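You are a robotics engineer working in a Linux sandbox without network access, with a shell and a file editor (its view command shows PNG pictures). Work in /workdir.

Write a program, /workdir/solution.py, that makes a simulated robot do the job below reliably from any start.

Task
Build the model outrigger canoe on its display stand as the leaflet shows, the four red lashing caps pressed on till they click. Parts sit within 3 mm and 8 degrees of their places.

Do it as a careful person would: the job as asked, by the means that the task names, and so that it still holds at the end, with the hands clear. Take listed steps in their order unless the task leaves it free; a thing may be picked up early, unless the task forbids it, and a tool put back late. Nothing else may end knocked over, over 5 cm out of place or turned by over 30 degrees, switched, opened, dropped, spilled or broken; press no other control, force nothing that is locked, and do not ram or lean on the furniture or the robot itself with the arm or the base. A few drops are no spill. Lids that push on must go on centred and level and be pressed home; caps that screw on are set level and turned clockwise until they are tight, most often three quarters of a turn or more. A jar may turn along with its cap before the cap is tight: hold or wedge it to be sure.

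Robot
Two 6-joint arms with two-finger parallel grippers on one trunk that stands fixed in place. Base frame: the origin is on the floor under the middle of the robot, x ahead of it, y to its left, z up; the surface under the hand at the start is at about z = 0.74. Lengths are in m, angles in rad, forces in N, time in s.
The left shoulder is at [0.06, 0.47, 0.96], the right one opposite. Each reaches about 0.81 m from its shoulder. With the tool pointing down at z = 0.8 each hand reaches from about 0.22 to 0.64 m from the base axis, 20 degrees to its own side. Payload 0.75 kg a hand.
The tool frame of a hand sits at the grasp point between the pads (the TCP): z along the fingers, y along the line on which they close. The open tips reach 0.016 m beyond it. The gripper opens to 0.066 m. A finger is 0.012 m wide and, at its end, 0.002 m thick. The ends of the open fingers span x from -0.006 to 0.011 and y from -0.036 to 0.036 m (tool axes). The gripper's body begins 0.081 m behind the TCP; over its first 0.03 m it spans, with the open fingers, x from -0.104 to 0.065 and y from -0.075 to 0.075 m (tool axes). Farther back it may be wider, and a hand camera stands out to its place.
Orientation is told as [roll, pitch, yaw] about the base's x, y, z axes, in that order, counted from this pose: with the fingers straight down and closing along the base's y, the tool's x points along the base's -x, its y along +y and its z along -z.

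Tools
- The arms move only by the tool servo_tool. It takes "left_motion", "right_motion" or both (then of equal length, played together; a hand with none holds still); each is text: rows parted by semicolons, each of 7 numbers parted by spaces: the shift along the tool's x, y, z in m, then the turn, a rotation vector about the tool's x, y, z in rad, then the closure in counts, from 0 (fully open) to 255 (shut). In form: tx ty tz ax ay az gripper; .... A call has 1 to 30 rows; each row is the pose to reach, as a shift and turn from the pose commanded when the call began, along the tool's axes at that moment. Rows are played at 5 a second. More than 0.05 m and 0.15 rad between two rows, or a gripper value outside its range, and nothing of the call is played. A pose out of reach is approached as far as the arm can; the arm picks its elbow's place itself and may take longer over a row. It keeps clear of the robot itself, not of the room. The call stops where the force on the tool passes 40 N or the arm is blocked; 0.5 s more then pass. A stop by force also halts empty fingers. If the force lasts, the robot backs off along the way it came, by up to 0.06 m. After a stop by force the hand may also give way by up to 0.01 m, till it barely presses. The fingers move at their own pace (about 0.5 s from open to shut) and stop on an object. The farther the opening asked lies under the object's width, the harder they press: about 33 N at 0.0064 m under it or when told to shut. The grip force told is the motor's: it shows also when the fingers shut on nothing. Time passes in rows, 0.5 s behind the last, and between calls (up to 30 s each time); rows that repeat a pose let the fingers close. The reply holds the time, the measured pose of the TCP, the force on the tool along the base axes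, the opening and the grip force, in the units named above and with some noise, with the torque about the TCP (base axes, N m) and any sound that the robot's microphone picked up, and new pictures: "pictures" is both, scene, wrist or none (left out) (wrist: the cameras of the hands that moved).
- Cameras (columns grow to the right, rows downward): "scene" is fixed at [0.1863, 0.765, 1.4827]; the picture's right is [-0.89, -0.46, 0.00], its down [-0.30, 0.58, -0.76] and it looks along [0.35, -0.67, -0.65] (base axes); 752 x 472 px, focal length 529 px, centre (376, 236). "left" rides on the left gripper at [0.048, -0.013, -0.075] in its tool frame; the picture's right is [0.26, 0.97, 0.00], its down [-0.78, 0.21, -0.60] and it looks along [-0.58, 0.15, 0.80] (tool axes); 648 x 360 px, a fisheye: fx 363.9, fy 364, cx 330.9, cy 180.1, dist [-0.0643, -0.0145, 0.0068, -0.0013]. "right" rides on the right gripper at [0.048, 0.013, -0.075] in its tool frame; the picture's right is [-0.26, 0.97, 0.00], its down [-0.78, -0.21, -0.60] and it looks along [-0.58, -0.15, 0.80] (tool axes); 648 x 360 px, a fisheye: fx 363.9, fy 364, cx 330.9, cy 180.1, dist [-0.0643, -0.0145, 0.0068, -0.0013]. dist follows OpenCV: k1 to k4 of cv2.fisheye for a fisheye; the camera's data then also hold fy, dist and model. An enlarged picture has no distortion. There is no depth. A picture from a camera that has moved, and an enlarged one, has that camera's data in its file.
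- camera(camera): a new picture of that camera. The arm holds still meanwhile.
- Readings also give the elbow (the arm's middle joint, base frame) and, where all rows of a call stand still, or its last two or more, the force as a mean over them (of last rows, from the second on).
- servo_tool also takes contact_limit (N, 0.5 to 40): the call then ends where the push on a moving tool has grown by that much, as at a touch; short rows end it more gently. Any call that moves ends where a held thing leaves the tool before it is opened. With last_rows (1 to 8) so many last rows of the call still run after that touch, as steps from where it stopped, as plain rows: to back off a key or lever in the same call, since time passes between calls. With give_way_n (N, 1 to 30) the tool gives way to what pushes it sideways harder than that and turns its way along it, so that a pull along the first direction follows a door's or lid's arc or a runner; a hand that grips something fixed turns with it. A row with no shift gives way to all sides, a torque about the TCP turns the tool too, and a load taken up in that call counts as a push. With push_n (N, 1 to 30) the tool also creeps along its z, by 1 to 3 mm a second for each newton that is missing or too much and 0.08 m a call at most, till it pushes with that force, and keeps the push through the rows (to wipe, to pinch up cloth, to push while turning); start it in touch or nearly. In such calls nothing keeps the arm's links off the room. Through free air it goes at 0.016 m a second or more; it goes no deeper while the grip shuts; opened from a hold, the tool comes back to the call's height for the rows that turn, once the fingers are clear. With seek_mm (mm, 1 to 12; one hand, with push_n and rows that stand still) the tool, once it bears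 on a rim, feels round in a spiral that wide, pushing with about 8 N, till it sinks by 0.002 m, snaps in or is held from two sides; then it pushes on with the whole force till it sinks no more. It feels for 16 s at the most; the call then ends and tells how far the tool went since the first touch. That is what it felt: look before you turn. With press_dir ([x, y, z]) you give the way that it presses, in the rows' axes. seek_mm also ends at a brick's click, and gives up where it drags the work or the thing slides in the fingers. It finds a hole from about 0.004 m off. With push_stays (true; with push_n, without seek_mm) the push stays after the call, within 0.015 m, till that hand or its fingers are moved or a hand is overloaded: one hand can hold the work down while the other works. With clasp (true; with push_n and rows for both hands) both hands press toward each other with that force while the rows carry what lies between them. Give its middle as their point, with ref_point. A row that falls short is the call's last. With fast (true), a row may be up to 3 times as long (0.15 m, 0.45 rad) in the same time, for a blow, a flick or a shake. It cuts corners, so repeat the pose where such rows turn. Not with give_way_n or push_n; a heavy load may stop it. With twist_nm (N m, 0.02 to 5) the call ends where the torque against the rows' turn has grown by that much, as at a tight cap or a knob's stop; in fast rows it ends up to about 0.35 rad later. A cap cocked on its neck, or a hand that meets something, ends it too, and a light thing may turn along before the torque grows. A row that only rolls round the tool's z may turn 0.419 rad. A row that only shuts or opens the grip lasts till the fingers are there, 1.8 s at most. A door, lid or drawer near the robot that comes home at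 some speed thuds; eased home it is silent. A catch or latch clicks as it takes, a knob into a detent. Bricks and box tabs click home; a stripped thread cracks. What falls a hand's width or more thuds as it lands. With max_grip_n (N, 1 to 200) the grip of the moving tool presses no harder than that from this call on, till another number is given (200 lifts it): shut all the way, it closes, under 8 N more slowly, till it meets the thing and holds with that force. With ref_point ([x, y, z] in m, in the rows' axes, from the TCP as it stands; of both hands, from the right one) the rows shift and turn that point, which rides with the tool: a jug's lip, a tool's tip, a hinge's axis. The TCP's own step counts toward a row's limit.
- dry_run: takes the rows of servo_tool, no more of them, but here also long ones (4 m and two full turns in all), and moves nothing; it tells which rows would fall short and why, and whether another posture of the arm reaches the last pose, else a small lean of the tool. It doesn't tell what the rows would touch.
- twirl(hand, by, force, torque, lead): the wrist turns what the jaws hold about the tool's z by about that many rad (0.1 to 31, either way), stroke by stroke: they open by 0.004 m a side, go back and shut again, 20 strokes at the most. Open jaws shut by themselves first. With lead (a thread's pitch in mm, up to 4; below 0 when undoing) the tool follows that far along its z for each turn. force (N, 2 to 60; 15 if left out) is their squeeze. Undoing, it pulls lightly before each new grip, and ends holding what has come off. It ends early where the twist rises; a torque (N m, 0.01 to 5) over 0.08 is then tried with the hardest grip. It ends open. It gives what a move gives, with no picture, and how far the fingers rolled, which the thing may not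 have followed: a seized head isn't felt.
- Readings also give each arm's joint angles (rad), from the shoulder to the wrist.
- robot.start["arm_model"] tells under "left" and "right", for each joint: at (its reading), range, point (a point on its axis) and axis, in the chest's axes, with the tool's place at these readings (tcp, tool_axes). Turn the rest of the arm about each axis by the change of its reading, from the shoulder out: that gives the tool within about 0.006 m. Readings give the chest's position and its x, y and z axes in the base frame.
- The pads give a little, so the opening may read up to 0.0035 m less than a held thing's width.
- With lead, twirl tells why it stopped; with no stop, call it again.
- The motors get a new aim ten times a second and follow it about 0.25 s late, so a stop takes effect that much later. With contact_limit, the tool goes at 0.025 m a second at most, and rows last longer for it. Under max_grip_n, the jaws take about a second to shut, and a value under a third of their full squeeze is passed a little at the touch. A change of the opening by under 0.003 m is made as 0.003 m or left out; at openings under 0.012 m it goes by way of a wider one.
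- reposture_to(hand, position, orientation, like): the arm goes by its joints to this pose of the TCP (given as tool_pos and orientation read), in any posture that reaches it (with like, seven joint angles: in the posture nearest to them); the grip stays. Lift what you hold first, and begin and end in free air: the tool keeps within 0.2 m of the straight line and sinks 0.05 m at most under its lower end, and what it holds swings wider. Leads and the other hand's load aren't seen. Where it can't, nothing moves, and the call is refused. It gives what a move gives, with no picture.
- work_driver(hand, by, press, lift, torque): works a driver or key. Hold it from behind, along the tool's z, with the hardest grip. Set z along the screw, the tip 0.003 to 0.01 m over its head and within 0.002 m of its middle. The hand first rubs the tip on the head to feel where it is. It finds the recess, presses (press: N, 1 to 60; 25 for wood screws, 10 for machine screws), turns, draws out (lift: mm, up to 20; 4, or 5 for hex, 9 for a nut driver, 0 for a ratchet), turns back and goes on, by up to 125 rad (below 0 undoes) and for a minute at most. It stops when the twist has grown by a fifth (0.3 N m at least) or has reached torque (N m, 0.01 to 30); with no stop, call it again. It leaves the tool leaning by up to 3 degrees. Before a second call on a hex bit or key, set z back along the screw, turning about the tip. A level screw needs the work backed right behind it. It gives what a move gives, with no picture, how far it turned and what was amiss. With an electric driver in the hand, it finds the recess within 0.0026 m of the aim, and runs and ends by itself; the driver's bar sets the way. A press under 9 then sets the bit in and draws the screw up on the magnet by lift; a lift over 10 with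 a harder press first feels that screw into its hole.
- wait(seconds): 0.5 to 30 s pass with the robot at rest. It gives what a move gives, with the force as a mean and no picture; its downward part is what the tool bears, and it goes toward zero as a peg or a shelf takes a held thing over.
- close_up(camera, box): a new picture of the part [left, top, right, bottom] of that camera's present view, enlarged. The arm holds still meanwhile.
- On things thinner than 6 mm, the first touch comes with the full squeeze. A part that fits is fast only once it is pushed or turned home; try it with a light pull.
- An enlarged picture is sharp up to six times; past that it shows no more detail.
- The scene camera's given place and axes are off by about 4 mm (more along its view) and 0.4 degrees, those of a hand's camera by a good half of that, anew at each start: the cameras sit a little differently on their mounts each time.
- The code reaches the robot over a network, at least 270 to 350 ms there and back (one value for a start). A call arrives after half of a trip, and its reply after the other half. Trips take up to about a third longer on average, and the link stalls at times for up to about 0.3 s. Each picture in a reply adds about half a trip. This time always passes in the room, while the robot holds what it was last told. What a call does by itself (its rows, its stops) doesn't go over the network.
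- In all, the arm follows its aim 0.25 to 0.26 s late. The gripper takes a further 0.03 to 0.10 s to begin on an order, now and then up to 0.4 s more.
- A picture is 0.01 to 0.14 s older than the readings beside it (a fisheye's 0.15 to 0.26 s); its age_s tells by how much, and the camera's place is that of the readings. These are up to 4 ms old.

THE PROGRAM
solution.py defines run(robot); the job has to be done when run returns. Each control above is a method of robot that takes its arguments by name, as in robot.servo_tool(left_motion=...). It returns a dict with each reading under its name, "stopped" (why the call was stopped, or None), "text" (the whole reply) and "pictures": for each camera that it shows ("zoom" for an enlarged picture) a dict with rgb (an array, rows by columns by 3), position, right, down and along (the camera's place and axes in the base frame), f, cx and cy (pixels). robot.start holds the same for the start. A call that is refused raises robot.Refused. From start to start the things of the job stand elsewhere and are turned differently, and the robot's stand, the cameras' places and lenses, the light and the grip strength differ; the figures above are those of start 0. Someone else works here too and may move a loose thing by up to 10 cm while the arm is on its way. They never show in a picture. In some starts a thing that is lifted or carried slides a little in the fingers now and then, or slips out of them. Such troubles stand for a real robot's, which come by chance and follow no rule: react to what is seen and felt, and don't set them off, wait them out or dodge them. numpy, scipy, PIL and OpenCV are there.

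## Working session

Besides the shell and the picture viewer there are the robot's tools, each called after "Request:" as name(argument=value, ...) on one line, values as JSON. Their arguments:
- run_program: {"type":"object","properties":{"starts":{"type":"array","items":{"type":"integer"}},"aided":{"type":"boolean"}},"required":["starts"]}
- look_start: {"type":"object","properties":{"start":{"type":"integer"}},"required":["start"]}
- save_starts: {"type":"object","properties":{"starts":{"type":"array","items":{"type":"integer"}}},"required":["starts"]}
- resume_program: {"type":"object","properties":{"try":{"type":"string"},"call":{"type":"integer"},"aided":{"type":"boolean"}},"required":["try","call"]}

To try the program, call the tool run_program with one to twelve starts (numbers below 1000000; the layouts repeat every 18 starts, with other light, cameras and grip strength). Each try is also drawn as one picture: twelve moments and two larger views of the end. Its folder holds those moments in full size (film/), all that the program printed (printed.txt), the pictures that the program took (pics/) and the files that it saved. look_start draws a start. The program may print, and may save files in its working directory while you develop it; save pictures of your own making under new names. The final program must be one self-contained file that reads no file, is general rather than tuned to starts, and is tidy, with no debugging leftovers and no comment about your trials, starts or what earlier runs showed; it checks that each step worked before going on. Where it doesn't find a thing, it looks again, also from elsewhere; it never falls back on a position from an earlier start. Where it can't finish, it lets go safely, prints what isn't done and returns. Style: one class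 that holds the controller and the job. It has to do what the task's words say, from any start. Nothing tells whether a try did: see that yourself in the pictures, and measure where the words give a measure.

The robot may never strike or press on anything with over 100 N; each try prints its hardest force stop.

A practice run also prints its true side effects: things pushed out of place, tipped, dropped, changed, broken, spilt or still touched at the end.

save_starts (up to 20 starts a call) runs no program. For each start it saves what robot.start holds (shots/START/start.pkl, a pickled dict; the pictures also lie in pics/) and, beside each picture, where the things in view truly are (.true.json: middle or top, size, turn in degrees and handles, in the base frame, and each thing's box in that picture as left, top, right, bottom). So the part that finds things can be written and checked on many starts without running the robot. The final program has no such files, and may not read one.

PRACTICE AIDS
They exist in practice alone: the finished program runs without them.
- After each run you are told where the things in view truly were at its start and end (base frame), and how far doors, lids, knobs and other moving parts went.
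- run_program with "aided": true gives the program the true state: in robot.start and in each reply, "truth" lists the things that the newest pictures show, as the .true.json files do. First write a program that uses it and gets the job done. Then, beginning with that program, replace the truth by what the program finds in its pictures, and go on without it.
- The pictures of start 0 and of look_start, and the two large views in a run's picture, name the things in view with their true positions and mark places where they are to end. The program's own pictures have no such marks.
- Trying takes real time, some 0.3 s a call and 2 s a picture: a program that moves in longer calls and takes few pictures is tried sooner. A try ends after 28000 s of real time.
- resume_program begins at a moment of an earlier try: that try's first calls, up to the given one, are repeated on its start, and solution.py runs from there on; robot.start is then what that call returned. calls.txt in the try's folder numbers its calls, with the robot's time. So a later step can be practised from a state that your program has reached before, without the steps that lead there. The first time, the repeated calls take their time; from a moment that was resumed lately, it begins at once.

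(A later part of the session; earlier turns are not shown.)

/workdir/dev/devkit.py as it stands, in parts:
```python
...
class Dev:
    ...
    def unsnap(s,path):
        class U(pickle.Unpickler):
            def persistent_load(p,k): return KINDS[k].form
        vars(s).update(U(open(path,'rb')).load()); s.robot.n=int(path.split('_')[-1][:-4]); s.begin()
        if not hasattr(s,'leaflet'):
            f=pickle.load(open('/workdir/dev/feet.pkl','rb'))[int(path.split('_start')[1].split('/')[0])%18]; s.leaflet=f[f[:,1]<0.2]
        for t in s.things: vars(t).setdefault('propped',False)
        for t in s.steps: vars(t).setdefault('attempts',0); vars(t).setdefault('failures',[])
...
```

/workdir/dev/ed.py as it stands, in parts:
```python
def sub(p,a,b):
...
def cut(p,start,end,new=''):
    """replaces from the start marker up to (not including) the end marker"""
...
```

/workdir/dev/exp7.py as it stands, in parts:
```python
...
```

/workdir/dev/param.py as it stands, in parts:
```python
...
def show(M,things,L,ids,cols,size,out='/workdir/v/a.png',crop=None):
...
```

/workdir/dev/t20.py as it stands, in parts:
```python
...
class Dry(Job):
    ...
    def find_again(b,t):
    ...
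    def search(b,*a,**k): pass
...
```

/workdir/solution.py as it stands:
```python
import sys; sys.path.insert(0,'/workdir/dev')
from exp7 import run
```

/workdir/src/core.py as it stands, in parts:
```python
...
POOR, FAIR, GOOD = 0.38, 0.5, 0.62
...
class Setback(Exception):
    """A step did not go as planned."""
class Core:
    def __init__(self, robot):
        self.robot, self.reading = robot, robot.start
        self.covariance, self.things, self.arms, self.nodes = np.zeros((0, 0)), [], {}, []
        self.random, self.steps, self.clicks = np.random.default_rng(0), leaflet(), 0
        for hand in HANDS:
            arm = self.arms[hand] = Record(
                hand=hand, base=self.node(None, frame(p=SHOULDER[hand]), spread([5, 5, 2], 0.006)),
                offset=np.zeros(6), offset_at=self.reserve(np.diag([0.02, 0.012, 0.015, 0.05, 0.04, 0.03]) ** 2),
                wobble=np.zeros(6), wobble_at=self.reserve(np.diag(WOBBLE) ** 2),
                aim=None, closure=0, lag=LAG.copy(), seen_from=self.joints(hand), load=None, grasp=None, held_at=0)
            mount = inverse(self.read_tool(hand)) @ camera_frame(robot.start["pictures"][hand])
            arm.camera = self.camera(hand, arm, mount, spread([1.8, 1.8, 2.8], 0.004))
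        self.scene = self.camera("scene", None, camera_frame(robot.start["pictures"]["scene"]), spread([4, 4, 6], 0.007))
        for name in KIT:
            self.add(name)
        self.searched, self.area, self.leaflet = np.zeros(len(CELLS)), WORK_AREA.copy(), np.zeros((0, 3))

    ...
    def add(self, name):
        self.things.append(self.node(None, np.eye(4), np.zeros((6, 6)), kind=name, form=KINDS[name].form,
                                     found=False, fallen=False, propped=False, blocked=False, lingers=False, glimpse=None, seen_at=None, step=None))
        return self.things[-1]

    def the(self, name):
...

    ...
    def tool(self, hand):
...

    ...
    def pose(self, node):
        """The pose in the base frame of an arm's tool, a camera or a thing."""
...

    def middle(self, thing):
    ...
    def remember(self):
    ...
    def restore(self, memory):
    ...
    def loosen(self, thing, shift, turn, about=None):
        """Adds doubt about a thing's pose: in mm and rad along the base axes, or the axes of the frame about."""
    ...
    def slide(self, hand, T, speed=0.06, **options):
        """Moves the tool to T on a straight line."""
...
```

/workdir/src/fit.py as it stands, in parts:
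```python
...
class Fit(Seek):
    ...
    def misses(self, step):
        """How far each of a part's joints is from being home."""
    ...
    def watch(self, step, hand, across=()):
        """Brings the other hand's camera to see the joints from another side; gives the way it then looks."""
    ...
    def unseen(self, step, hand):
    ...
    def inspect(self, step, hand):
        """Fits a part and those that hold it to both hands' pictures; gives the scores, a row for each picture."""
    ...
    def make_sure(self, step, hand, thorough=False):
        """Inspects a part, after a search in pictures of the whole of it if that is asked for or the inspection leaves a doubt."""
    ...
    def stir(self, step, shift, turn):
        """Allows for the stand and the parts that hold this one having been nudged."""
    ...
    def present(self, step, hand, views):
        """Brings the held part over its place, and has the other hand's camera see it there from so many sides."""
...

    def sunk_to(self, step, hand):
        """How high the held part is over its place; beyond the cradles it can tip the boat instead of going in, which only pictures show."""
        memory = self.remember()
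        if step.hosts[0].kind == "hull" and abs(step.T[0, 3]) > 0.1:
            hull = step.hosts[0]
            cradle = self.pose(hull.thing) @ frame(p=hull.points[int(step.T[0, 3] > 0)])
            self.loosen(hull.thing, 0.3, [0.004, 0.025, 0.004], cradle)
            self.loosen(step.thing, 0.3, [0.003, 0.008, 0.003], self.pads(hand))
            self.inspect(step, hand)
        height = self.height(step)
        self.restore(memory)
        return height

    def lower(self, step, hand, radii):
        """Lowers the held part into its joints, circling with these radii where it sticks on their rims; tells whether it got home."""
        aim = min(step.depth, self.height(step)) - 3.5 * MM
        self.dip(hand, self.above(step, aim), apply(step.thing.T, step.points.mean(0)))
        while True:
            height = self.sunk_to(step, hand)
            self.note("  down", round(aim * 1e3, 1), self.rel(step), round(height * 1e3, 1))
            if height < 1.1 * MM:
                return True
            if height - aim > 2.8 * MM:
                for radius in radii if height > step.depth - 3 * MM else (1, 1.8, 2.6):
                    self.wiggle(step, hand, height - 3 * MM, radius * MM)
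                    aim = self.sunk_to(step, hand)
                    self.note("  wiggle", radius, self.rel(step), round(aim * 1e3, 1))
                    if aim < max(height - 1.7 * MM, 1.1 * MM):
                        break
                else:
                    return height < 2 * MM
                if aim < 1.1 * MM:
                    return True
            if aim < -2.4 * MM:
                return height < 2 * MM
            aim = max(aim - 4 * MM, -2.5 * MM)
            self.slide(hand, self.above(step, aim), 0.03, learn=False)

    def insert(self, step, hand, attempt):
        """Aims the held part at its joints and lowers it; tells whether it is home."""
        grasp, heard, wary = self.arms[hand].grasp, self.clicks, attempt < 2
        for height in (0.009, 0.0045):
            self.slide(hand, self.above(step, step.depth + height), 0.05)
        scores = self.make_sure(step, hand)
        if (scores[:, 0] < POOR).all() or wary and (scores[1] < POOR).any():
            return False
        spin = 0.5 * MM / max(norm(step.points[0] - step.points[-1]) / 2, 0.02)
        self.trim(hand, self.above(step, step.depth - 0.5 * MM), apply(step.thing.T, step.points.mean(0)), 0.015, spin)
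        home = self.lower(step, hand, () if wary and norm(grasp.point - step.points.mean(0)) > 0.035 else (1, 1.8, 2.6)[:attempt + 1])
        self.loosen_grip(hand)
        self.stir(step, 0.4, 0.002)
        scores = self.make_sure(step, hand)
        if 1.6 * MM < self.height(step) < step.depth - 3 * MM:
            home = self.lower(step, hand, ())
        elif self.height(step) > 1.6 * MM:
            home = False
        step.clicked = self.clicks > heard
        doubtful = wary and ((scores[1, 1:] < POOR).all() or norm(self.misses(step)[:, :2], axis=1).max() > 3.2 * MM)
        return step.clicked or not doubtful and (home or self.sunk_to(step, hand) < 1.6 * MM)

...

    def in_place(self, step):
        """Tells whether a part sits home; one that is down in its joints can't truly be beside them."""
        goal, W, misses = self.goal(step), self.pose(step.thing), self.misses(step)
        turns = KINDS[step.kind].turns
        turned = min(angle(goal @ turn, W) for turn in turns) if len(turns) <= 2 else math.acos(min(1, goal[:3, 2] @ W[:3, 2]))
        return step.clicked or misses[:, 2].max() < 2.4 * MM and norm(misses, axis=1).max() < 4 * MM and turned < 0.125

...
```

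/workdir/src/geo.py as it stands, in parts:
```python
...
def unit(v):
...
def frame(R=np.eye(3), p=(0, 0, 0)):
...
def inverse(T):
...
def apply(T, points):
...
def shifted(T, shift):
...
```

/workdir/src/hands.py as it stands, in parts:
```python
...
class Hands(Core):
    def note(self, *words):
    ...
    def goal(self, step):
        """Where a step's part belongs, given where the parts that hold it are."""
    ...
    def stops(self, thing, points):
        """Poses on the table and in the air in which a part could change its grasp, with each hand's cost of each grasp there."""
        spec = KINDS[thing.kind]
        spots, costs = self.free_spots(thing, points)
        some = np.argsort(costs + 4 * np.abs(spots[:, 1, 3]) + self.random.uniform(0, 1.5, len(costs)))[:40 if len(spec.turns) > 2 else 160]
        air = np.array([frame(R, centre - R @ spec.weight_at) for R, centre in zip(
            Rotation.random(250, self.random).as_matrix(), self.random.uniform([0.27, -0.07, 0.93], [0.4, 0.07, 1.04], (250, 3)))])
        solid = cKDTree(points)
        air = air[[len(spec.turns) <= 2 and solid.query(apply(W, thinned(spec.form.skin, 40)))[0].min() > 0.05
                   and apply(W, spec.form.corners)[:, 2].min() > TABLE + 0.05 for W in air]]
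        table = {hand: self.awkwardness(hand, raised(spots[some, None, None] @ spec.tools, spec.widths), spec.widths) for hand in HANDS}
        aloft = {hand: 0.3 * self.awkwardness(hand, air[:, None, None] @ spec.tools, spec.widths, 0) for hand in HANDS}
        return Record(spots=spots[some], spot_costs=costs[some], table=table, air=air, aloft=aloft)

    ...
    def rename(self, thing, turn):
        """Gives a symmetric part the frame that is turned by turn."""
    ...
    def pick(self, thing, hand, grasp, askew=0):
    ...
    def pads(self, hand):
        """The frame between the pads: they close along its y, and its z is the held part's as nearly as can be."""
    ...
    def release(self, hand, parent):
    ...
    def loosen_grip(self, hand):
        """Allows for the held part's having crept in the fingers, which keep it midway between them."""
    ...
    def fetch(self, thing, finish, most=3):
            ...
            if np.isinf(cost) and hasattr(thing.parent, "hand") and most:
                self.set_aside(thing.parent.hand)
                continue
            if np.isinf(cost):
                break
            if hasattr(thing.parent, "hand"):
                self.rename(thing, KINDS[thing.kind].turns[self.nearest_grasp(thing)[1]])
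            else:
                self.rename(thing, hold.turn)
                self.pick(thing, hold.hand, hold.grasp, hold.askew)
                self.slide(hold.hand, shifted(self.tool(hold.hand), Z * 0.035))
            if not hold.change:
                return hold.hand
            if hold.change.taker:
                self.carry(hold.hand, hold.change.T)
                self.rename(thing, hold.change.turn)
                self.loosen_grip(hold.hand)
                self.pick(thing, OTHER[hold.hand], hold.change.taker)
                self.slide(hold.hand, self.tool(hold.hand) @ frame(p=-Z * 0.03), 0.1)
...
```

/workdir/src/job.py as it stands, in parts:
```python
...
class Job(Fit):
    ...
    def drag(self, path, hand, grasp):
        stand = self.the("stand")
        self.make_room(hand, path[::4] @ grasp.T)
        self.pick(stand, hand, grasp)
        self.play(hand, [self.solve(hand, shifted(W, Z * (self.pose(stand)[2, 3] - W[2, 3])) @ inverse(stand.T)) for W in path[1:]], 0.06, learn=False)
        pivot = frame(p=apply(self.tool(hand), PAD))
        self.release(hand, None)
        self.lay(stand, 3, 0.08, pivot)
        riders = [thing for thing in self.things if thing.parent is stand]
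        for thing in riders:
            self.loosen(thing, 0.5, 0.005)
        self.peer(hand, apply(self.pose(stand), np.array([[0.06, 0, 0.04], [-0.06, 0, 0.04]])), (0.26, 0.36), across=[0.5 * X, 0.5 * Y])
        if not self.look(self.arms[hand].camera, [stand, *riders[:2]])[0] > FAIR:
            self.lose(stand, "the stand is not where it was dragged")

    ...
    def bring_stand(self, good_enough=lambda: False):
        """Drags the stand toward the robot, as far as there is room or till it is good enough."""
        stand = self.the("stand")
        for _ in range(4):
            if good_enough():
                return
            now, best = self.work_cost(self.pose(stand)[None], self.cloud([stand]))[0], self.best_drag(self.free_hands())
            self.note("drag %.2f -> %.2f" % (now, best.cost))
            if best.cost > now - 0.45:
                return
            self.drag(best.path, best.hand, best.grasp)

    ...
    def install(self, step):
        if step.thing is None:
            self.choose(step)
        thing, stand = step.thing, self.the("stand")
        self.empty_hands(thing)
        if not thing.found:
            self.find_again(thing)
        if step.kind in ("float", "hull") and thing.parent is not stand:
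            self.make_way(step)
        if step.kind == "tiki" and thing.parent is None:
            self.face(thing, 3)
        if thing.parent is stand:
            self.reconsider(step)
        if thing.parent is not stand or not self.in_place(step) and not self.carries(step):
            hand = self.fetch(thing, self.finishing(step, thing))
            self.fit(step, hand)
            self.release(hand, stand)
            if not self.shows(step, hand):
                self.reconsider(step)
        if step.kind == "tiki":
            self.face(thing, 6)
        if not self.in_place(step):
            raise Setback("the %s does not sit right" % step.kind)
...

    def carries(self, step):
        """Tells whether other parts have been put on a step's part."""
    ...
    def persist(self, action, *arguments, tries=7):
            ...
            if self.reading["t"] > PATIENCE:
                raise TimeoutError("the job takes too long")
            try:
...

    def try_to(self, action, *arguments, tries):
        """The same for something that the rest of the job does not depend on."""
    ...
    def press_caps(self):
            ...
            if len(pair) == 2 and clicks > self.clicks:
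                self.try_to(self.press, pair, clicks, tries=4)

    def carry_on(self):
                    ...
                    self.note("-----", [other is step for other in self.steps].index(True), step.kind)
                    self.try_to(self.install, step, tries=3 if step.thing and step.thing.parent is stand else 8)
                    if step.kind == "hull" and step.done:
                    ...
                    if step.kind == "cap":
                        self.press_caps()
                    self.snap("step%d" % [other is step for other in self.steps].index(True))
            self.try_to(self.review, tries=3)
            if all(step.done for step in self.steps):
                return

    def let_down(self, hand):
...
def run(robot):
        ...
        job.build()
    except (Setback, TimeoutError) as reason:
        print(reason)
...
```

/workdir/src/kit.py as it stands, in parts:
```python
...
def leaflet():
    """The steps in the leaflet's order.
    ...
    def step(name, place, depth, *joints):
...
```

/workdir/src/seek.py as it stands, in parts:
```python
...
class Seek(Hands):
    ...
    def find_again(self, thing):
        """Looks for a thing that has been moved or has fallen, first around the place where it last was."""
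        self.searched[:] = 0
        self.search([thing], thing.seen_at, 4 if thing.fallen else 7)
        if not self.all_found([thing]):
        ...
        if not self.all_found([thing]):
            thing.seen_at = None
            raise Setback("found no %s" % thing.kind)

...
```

```bash
cd /workdir; export PYTHONPATH=$PYTHONPATH:/workdir/dev; cat dev/ed.py; python - <<'EOF'
from ed import *
# 1. engaged parts
cut('src/fit.py','    def sunk_to(self, step, hand):','    def lower(self, step, hand, radii):','''    def sunk_to(self, step, hand):
        """How high the held part is over its place; beyond the cradles it can tip the boat instead of going in, which only pictures show."""
        memory = self.remember()
        if step.hosts[0].kind == "hull" and abs(step.T[0, 3]) > 0.1:
            hull = step.hosts[0]
            cradle = self.pose(hull.thing) @ frame(p=hull.points[int(step.T[0, 3] > 0)])
            self.loosen(hull.thing, 0.3, [0.004, 0.025, 0.004], cradle)
            self.loosen(step.thing, 0.3, [0.003, 0.008, 0.003], self.pads(hand))
            self.inspect(step, hand)
        height = self.height(step)
        self.restore(memory)
        return height

    def draw_out(self, step, hand):
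        """Lifts the held part out of its joints; if it takes along what holds it, it is put back and let go."""
        start, joints = self.tool(hand), apply(self.goal(step), step.points)
        for lift in np.arange(6 * MM, step.depth + 5 * MM - self.height(step), 6 * MM)[:4 * (step.hosts[0].kind != "stand")]:
            self.slide(hand, shifted(start, Z * lift), 0.04, learn=False)
            memory = self.remember()
            for host, joint in zip(step.hosts, joints):
                self.loosen(host.thing, np.array([0.2, 0.2, 0.6]) * lift / MM, np.array([4, 4, 1]) * lift, frame(p=joint))
            self.inspect(step, hand)
            risen = (apply(self.goal(step), step.points) - joints)[:, 2].max()
            self.restore(memory)
            self.note("  drawn", round(lift * 1e3), round(risen * 1e3, 1))
            if risen > max(3 * MM, 0.4 * lift):
                self.slide(hand, start, 0.03, learn=False)
                self.release(hand, self.the("stand"))
                raise Setback("the %s is fast in its joints" % step.kind)
        self.slide(hand, shifted(self.tool(hand), Z * max(step.depth + 0.014 - self.height(step), 0)), 0.04, learn=False)

''')
cut('src/fit.py','''        if 1.6 * MM < self.height(step) < step.depth - 3 * MM:
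            home = self.lower(step, hand, ())''','    def in_place(self, step):','''        if wary and self.doubtful(step, scores) and self.height(step) < step.depth - 3 * MM and self.clicks == heard:
            self.watch(step, hand, [0.6 * unit(self.middle(step.thing) - self.pose(self.arms[OTHER[hand]].camera)[:3, 3])])
            self.loosen_grip(hand)
            scores = self.make_sure(step, hand, True)
        if 1.6 * MM < self.height(step) < step.depth - 3 * MM:
            home = self.lower(step, hand, ())
        elif self.height(step) > 1.6 * MM:
            home = False
        step.clicked = self.clicks > heard
        return step.clicked or not (wary and self.doubtful(step, scores)) and (home or self.sunk_to(step, hand) < 0.27 * step.depth)

    def doubtful(self, step, scores):
        return (scores[1, 1:] < POOR).all() or norm(self.misses(step)[:, :2], axis=1).max() > 3.2 * MM

    def fit(self, step, hand):
        """Fits the held part; as long as it doesn't go in, it is lifted and looked at afresh."""
        arm = self.arms[hand]
        for _ in range(3):
            self.present(step, hand, 1 + (step.attempts > 0 or self.unseen(step, hand)))
            step.attempts += 1
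            if self.insert(step, hand, step.attempts - 1):
                return
            self.draw_out(step, hand)
            self.stir(step, 1, 0.004)
            self.covariance[arm.wobble_at, arm.wobble_at] += np.diag(WOBBLE) ** 2
        step.failures.append((hand, inverse(step.thing.T)))
        raise Setback("the %s did not go in" % step.kind)

''')
sub('src/hands.py','''                self.rename(thing, hold.turn)
                self.pick(thing, hold.hand, hold.grasp, hold.askew)
                self.slide(hold.hand, shifted(self.tool(hold.hand), Z * 0.035))''','''                seated = thing.parent and self.height(thing.step) < thing.step.depth
                self.rename(thing, hold.turn)
                self.pick(thing, hold.hand, hold.grasp, hold.askew)
                if seated:
                    self.draw_out(thing.step, hold.hand)
                self.slide(hold.hand, shifted(self.tool(hold.hand), Z * (0.015 if seated else 0.035)))''')
EOF
grep -n "drag\|SETBACK" runs/041_start59/log.txt | head -40
```

```text
def sub(p,a,b):
    p='/workdir/'+p; s=open(p).read(); assert s.count(a)==1,(p,s.count(a),a); open(p,'w').write(s.replace(a,b))
def cut(p,start,end,new=''):
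    """replaces from the start marker up to (not including) the end marker"""
    p='/workdir/'+p; s=open(p).read(); assert s.count(start)==1,(p,s.count(start),start); i=s.index(start); j=s.index(end,i+1) if end else len(s); open(p,'w').write(s[:i]+new+s[j:])
72:[91 156s] drag 13.71 -> 9.93
77:[99 173s] SETBACK Setback('the left hand was stopped: stopped in row 6 (left hand): the force on the tool passed its limit at 40 N (the readings are from after the stop); the commanded pose is now the measured one')
82:[106 182s] drag 13.81 -> 9.99
87:[116 199s] SETBACK Setback('the left hand was stopped: stopped in row 5 (left hand): the force on the tool passed its limit at 40 N (the readings are from after the stop); the commanded pose is now the measured one')
92:[123 208s] drag 13.84 -> 11.08
137:[233 427s] drag 11.82 -> 0.66
141:[248 459s] SETBACK Setback('the stand is not where it was dragged')
146:[253 470s] drag 3.38 -> 0.62
150:[267 494s] SETBACK Setback('the stand is not where it was dragged')
155:[271 503s] drag 2.48 -> 0.64
159:[282 523s] SETBACK Setback('the stand is not where it was dragged')
164:[286 527s] drag 2.36 -> 0.63
168:[297 545s] drag 2.32 -> 0.63
172:[310 565s] drag 2.23 -> 0.64
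176:[321 583s] drag 2.22 -> 0.63
180:[332 599s] SETBACK Setback('the stand is not where it was dragged')
185:[336 605s] drag 2.21 -> 0.62
189:[348 625s] drag 2.19 -> 0.62
193:[359 643s] drag 2.19 -> 0.64
197:[370 659s] drag 2.10 -> 0.62
219:[436 766s] drag 1.80 -> 0.61
223:[448 790s] drag 1.75 -> 0.63
227:[460 807s] drag 1.72 -> 0.65
231:[471 824s] drag 1.71 -> 0.65
358:[758 1327s] SETBACK Setback('no way to take the cap to its place')
360:[758 1327s] SETBACK Setback('no way to take the cap to its place')
362:[758 1327s] SETBACK Setback('no way to take the cap to its place')
364:[758 1327s] SETBACK Setback('no way to take the cap to its place')
366:[758 1327s] SETBACK Setback('no way to take the cap to its place')
368:[758 1327s] SETBACK Setback('no way to take the cap to its place')
370:[758 1327s] SETBACK Setback('no way to take the cap to its place')
640:[1396 2436s] SETBACK Setback("the small_sail can't go in as it is held")
```

```bash
cd /workdir; export PYTHONPATH=$PYTHONPATH:/workdir/dev; python - <<'EOF'
from ed import *
# 2. drags
sub('src/job.py','''            if best.cost > now - 0.45:
                return
            self.drag(best.path, best.hand, best.grasp)''','''            if best.cost > now - 0.45 - 0.25 * max(0, self.drags - 3):
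                return
            self.drag(best.path, best.hand, best.grasp)''')
sub('src/job.py','''        pivot = frame(p=apply(self.tool(hand), PAD))
        self.release(hand, None)''','''        pivot, self.drags = frame(p=apply(self.tool(hand), PAD)), self.drags + 1
        self.release(hand, None)''')
sub('src/job.py','''        """Drags the stand toward the robot, as far as there is room or till it is good enough."""''',
'''        """Drags the stand toward the robot, as far as there is room or till it is good enough; each further drag has to promise more."""''')
sub('src/core.py','self.random, self.steps, self.clicks = np.random.default_rng(0), leaflet(), 0','self.random, self.steps, self.clicks, self.drags = np.random.default_rng(0), leaflet(), 0, 0')
sub('src/job.py','self.try_to(self.install, step, tries=3 if step.thing and step.thing.parent is stand else 8)','self.try_to(self.install, step, tries=3 if step.thing and step.thing.parent is stand else 8 + 4 * (step.kind in ("float", "hull")))')
# 3. relay spots
sub('src/hands.py','''        some = np.argsort(costs + 4 * np.abs(spots[:, 1, 3]) + self.random.uniform(0, 1.5, len(costs)))[:40 if len(spec.turns) > 2 else 160]
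''','''        near, far = np.sort([norm(spots[:, :2, 3] - SHOULDER[hand][:2], axis=1) for hand in HANDS], 0)
        some = np.argsort(costs + 6 * far + 30 * np.maximum(0, near - 0.58) + self.random.uniform(0, 1.5, len(costs)))[:40 if len(spec.turns) > 2 else 160]
''')
# 4. presses
sub('src/job.py','''            self.try_to(self.review, tries=3)
            if all(step.done for step in self.steps):
                return
''','''            self.press_caps()
            self.try_to(self.review, tries=3)
            if all(step.done for step in self.steps) and self.clicks >= 4:
                return
''')
sub('src/job.py','self.try_to(self.press, pair, clicks, tries=4)','self.try_to(self.press, pair, clicks, tries=6)')
# giving up
sub('src/job.py','raise TimeoutError("the job takes too long")','raise RuntimeError("the job takes too long")')
sub('src/job.py','except (Setback, TimeoutError) as reason:','except (Setback, RuntimeError) as reason:')
sub('src/job.py','''        if not thing.found:
            self.find_again(thing)
        if step.kind in ("float", "hull") and thing.parent is not stand:''','''        if thing.parent is not stand and self.carries(step):
            raise RuntimeError("the %s has come off with other parts on it" % step.kind)
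        if not thing.found:
            self.find_again(thing)
        if step.kind in ("float", "hull") and thing.parent is not stand:''')
sub('src/seek.py','''        self.searched[:] = 0
        self.search([thing], thing.seen_at, 4 if thing.fallen else 7)''','''        if thing.sought > 2:
            raise Setback("the %s is gone" % thing.kind)
        self.searched[:] = 0
        self.search([thing], thing.seen_at, 4 if thing.fallen else 7)''')
sub('src/seek.py','''            thing.seen_at = None
            raise Setback("found no %s" % thing.kind)''','''            thing.seen_at, thing.sought = None, thing.sought + 1
            raise Setback("found no %s" % thing.kind)''')
sub('src/core.py','glimpse=None, seen_at=None, step=None))','glimpse=None, seen_at=None, sought=0, step=None))')
sub('dev/devkit.py',"for t in s.things: vars(t).setdefault('propped',False)","vars(s).setdefault('drags',0)\n        for t in s.things: vars(t).setdefault('propped',False); vars(t).setdefault('sought',0)")
EOF
cat dev/t20.py; ls runs/041_start64/*.pkl | head -30; sed -n '/^\[79[0-9] /p;/^\[7[5-8][0-9] /p' runs/041_start55/log.txt | cut -c1-200
```

```text
"""offline: the whole job with perfect sight and no physics"""
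import os; os.chdir('/tmp')
from mock import *
from top import *
from job import *
import traceback
STOP=os.environ.get('STOP')
class Dry(Job):
    verbose=False
    def note(b,*a):
        if not isinstance(a[0],str): return
        if a[0]=='rake': b.way=a[3]; b.out.append('rake %s %s %s %s %.3f'%(a[1],a[2],a[3].round(3),a[4].round(3),a[5]))
        if b.verbose: print(*a,flush=True)
        elif a[0] in('SETBACK','park','ROUTE') or str(a[0]).startswith('plan') and a[-1]: b.out.append(' '.join(map(str,a if not str(a[0]).startswith('plan') else (b.now,a[0][5:],a[-1]))))
        if a[0]=='-----': b.now=a[2]
    def snap(b,n): b.last=[(t.kind,b.pose(t)) for t in b.things if t.found] if n in('step2','step0') else b.last
    def look(b,camera,things,*a,**k): return np.full(len(things),0.8)
    def face(b,*a): return True
    def regain(b,t,c): return np.full(len(c),0.8)
    def find_again(b,t):
        if t.seen_at is None: raise Setback('found no '+t.kind)
        t.T=shifted(t.T,b.way/2); t.found=True
    def present(b,step,hand,v):
        if step.kind==STOP: raise KeyboardInterrupt
        if v>1: b.out.append('blind '+step.kind)
        super().present(step,hand,v)
    def search(b,*a,**k): pass
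    def lean_on(b,h,q,f,a=0): b.clicks+=f==12
    def grip(b,hand,o,**k):
        super().grip(hand,o,**k)
    def pick(b,th,hand,g,a=0): b.robot.width[hand]=g.width; a and b.out.append("askew %s %.1f"%(th.kind,a)); super().pick(th,hand,g,a)
    def open_and_leave(b,hand): b.robot.width[hand]=0; super().open_and_leave(hand)
    def lag(b,arm,q,way): return 0*q
    def survey(b):
        L=found(b.k); b.searched=np.zeros(len(CELLS))
        for t in b.things:
            n=t.kind; i=next((i for i,(m,W) in enumerate(L) if m==n),None)
            if i is not None: b.put(t,None,L.pop(i)[1])
        b.leaflet=pickle.load(open('/workdir/dev/feet.pkl','rb'))[b.k]; b.leaflet=b.leaflet[b.leaflet[:,1]<0.2]; b.table=(b.cloud()[:,0].min(),0.68,-0.52,0.52); b.front=max(b.table[0]+0.06,0.385)
        for t in b.things:
            if not t.found and t.kind in('cap','seat'):
                s,c=b.free_spots(t,b.cloud()); ok=(s[:,1,3]<-0.22)&(s[:,2,2]>0.99); b.put(t,None,s[ok][0])
        for h in HANDS: b.slide(h,frame(DOWN,REST*[1,SIDE[h],1]))
class M(Mock):
    def servo_tool(s,**kw):
        r=super().servo_tool(**kw)
        for h in HANDS: r[h+'_grip_width']=s.r[h+'_grip_width']=max(s.r[h+'_grip_width'],s.width[h])
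        return r
ims=[]
for k in map(int,sys.argv[1].split(',')):
    m=M(k); m.width=dict.fromkeys(HANDS,0); b=Dry(m); b.k=k%18; b.random=np.random.default_rng(k//18); b.out=[]; b.verbose=len(sys.argv)>2; t0=time.time()
    try: b.build()
    except (Setback,KeyboardInterrupt) as e: pass
    except Exception: traceback.print_exc()
    W=b.pose(b.the('stand')); print(k,'%.0fs'%(time.time()-t0),'sim %.0f'%m.r['t'],(W[:2,3]*1e3).round(),round(np.degrees(heading(W))),'undone',sum(not s.done for s in b.steps),'|'.join(dict.fromkeys(b.out)).replace('handover','H').replace('relay','R'),flush=True); pickle.dump((b.last,[(t.kind,b.pose(t)) for t in b.things if t.found]),open('/tmp/dry%d.pkl'%k,'wb'))
runs/041_start64/layout.pkl
runs/041_start64/moves.pkl
runs/041_start64/snap_step0_92.pkl
runs/041_start64/snap_step10_481.pkl
runs/041_start64/snap_step11_538.pkl
runs/041_start64/snap_step12_1963.pkl
runs/041_start64/snap_step12_569.pkl
runs/041_start64/snap_step13_603.pkl
runs/041_start64/snap_step14_633.pkl
runs/041_start64/snap_step15_703.pkl
runs/041_start64/snap_step16_814.pkl
runs/041_start64/snap_step17_2205.pkl
runs/041_start64/snap_step17_856.pkl
runs/041_start64/snap_step18_887.pkl
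runs/041_start64/snap_step19_999.pkl
runs/041_start64/snap_step1_129.pkl
runs/041_start64/snap_step1_1564.pkl
runs/041_start64/snap_step20_1307.pkl
runs/041_start64/snap_step2_1757.pkl
runs/041_start64/snap_step2_190.pkl
runs/041_start64/snap_step3_221.pkl
runs/041_start64/snap_step4_251.pkl
runs/041_start64/snap_step5_281.pkl
runs/041_start64/snap_step6_310.pkl
runs/041_start64/snap_step7_358.pkl
runs/041_start64/snap_step8_388.pkl
runs/041_start64/snap_step9_455.pkl
[750 1378s]   sighted tiki [0.748 0.811 0.776]
[752 1382s] grip tiki left 19.4 21.6
[755 1389s]   sighted tiki [0.805]
[760 1397s]   sighted tiki [0.783]
[760 1397s] plan 0.29 left [ 0.  0. 35.] [ 0.208  0.    -0.978] None
[762 1402s]   sighted tiki [0.781]
[764 1405s]   sighted tiki [0.772 0.771 0.769]
[766 1408s] grip tiki left 19.2 21.6
[771 1418s]   insp [0.78 0.84] [0.6  0.77] rel [ 0.7  2.3 28.8 -0.3 -0.2 -3.9]
[775 1423s]   insp [0.77 0.85] [0.58 0.79] rel [-1.3  0.1 11.1 -0.4  0.4 -0.4]
[783 1435s]   trimmed 6 [-0.5 -2.4  0.  -0.4 -0.5  0.2] 11.6
[784 1436s]   down 6.5 [-2.  -0.2  6.  -0.8  0.7 -0.4] 6.0
[785 1438s]   down 2.5 [-1.7 -0.4  4.5 -0.2  0.2  0.1] 4.5
[786 1440s]   down -1.5 [-1.9 -1.4 -0.4 -0.2  0.2 -0.2] -0.4
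[788 1440s]   insp [0.75 0.86] [0.61 0.8 ] rel [-0.2 -0.2  0.7 -0.1 -0.3 -0.7]
[792 1444s]   insp [0.79 0.87] [0.55 0.81] rel [ 0.2 -0.5  0.6 -1.6  0.3 -2.8]
[795 1456s]   face left [ 0.999  0.038 -0.   ] 58 351 34
[795 1456s] SETBACK Setback('the tiki does not sit right')
[799 1463s]   insp [0.75 0.82] [0.67 0.79] rel [  1.   -0.2   0.6  -1.   -0.2 -13.9]
[799 1463s] plan 0.29 left [ 0.  0. 35.] [ 0.147  0.147 -0.978] None
```

```bash
cd /workdir; export OMP_NUM_THREADS=1 OPENBLAS_NUM_THREADS=1; ls runs/041_start55 | head -20; sed -n 100,104p runs/041_start55/calls.txt | cut -c1-400; ls runs/041_start55/pics | head -5; ls runs/041_start55/pics | wc -l; du -sh runs; df -h /workdir | tail -1; cd dev; (python t20.py 5 > /tmp/t5.txt 2>&1 &) ; python t20.py 10; sleep 15; cat /tmp/t5.txt
```

```text
calls.txt
film
film.png
layout.pkl
log.txt
moves.pkl
o
pics
printed.txt
snap_step0_79.pkl
snap_step10_643.pkl
snap_step11_706.pkl
snap_step12_739.pkl
snap_step13_835.pkl
snap_step14_862.pkl
snap_step15_906.pkl
snap_step16_964.pkl
snap_step17_1010.pkl
snap_step18_1042.pkl
snap_step19_1125.pkl
100 181.9 s servo_tool
101 183.4 s servo_tool
102 185.2 s servo_tool
103 189.6 s servo_tool
104 195.6 s servo_tool
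000_left.json
000_left.png
000_right.json
000_right.png
000_scene.json
1158
13G	runs
/dev/vda        252G   15G   67G  18% /
10 44s sim 986 [385.  25.] -90 undone 0 park cap|boom 2.81 H|prow 6.19 H|prow 3.64 H|stern 3.57 H|blind paddle|small_sail 3.88 H
```

```bash
cd /workdir; cat /tmp/t5.txt; printf "import sys; sys.path.insert(0,'/workdir/dev')\nfrom exp6 import run\n" > solution.py
python dev/build.py /tmp/built.py
```

```text
5 61s sim 1203 [395.  49.] -90 undone 0 float 5.80 R|park cap|hull 4.13 R|park boom|askew boom 0.7|boom 2.59 H|park large_sail|prow 3.06 H|prow 7.14 H|askew prow -0.7|prow 3.73 H|stern 3.53 H|blind paddle|large_sail 3.95 H|small_sail 4.54 H
unused in handover {'points'}
dups set() lines 2849 longest 182
```

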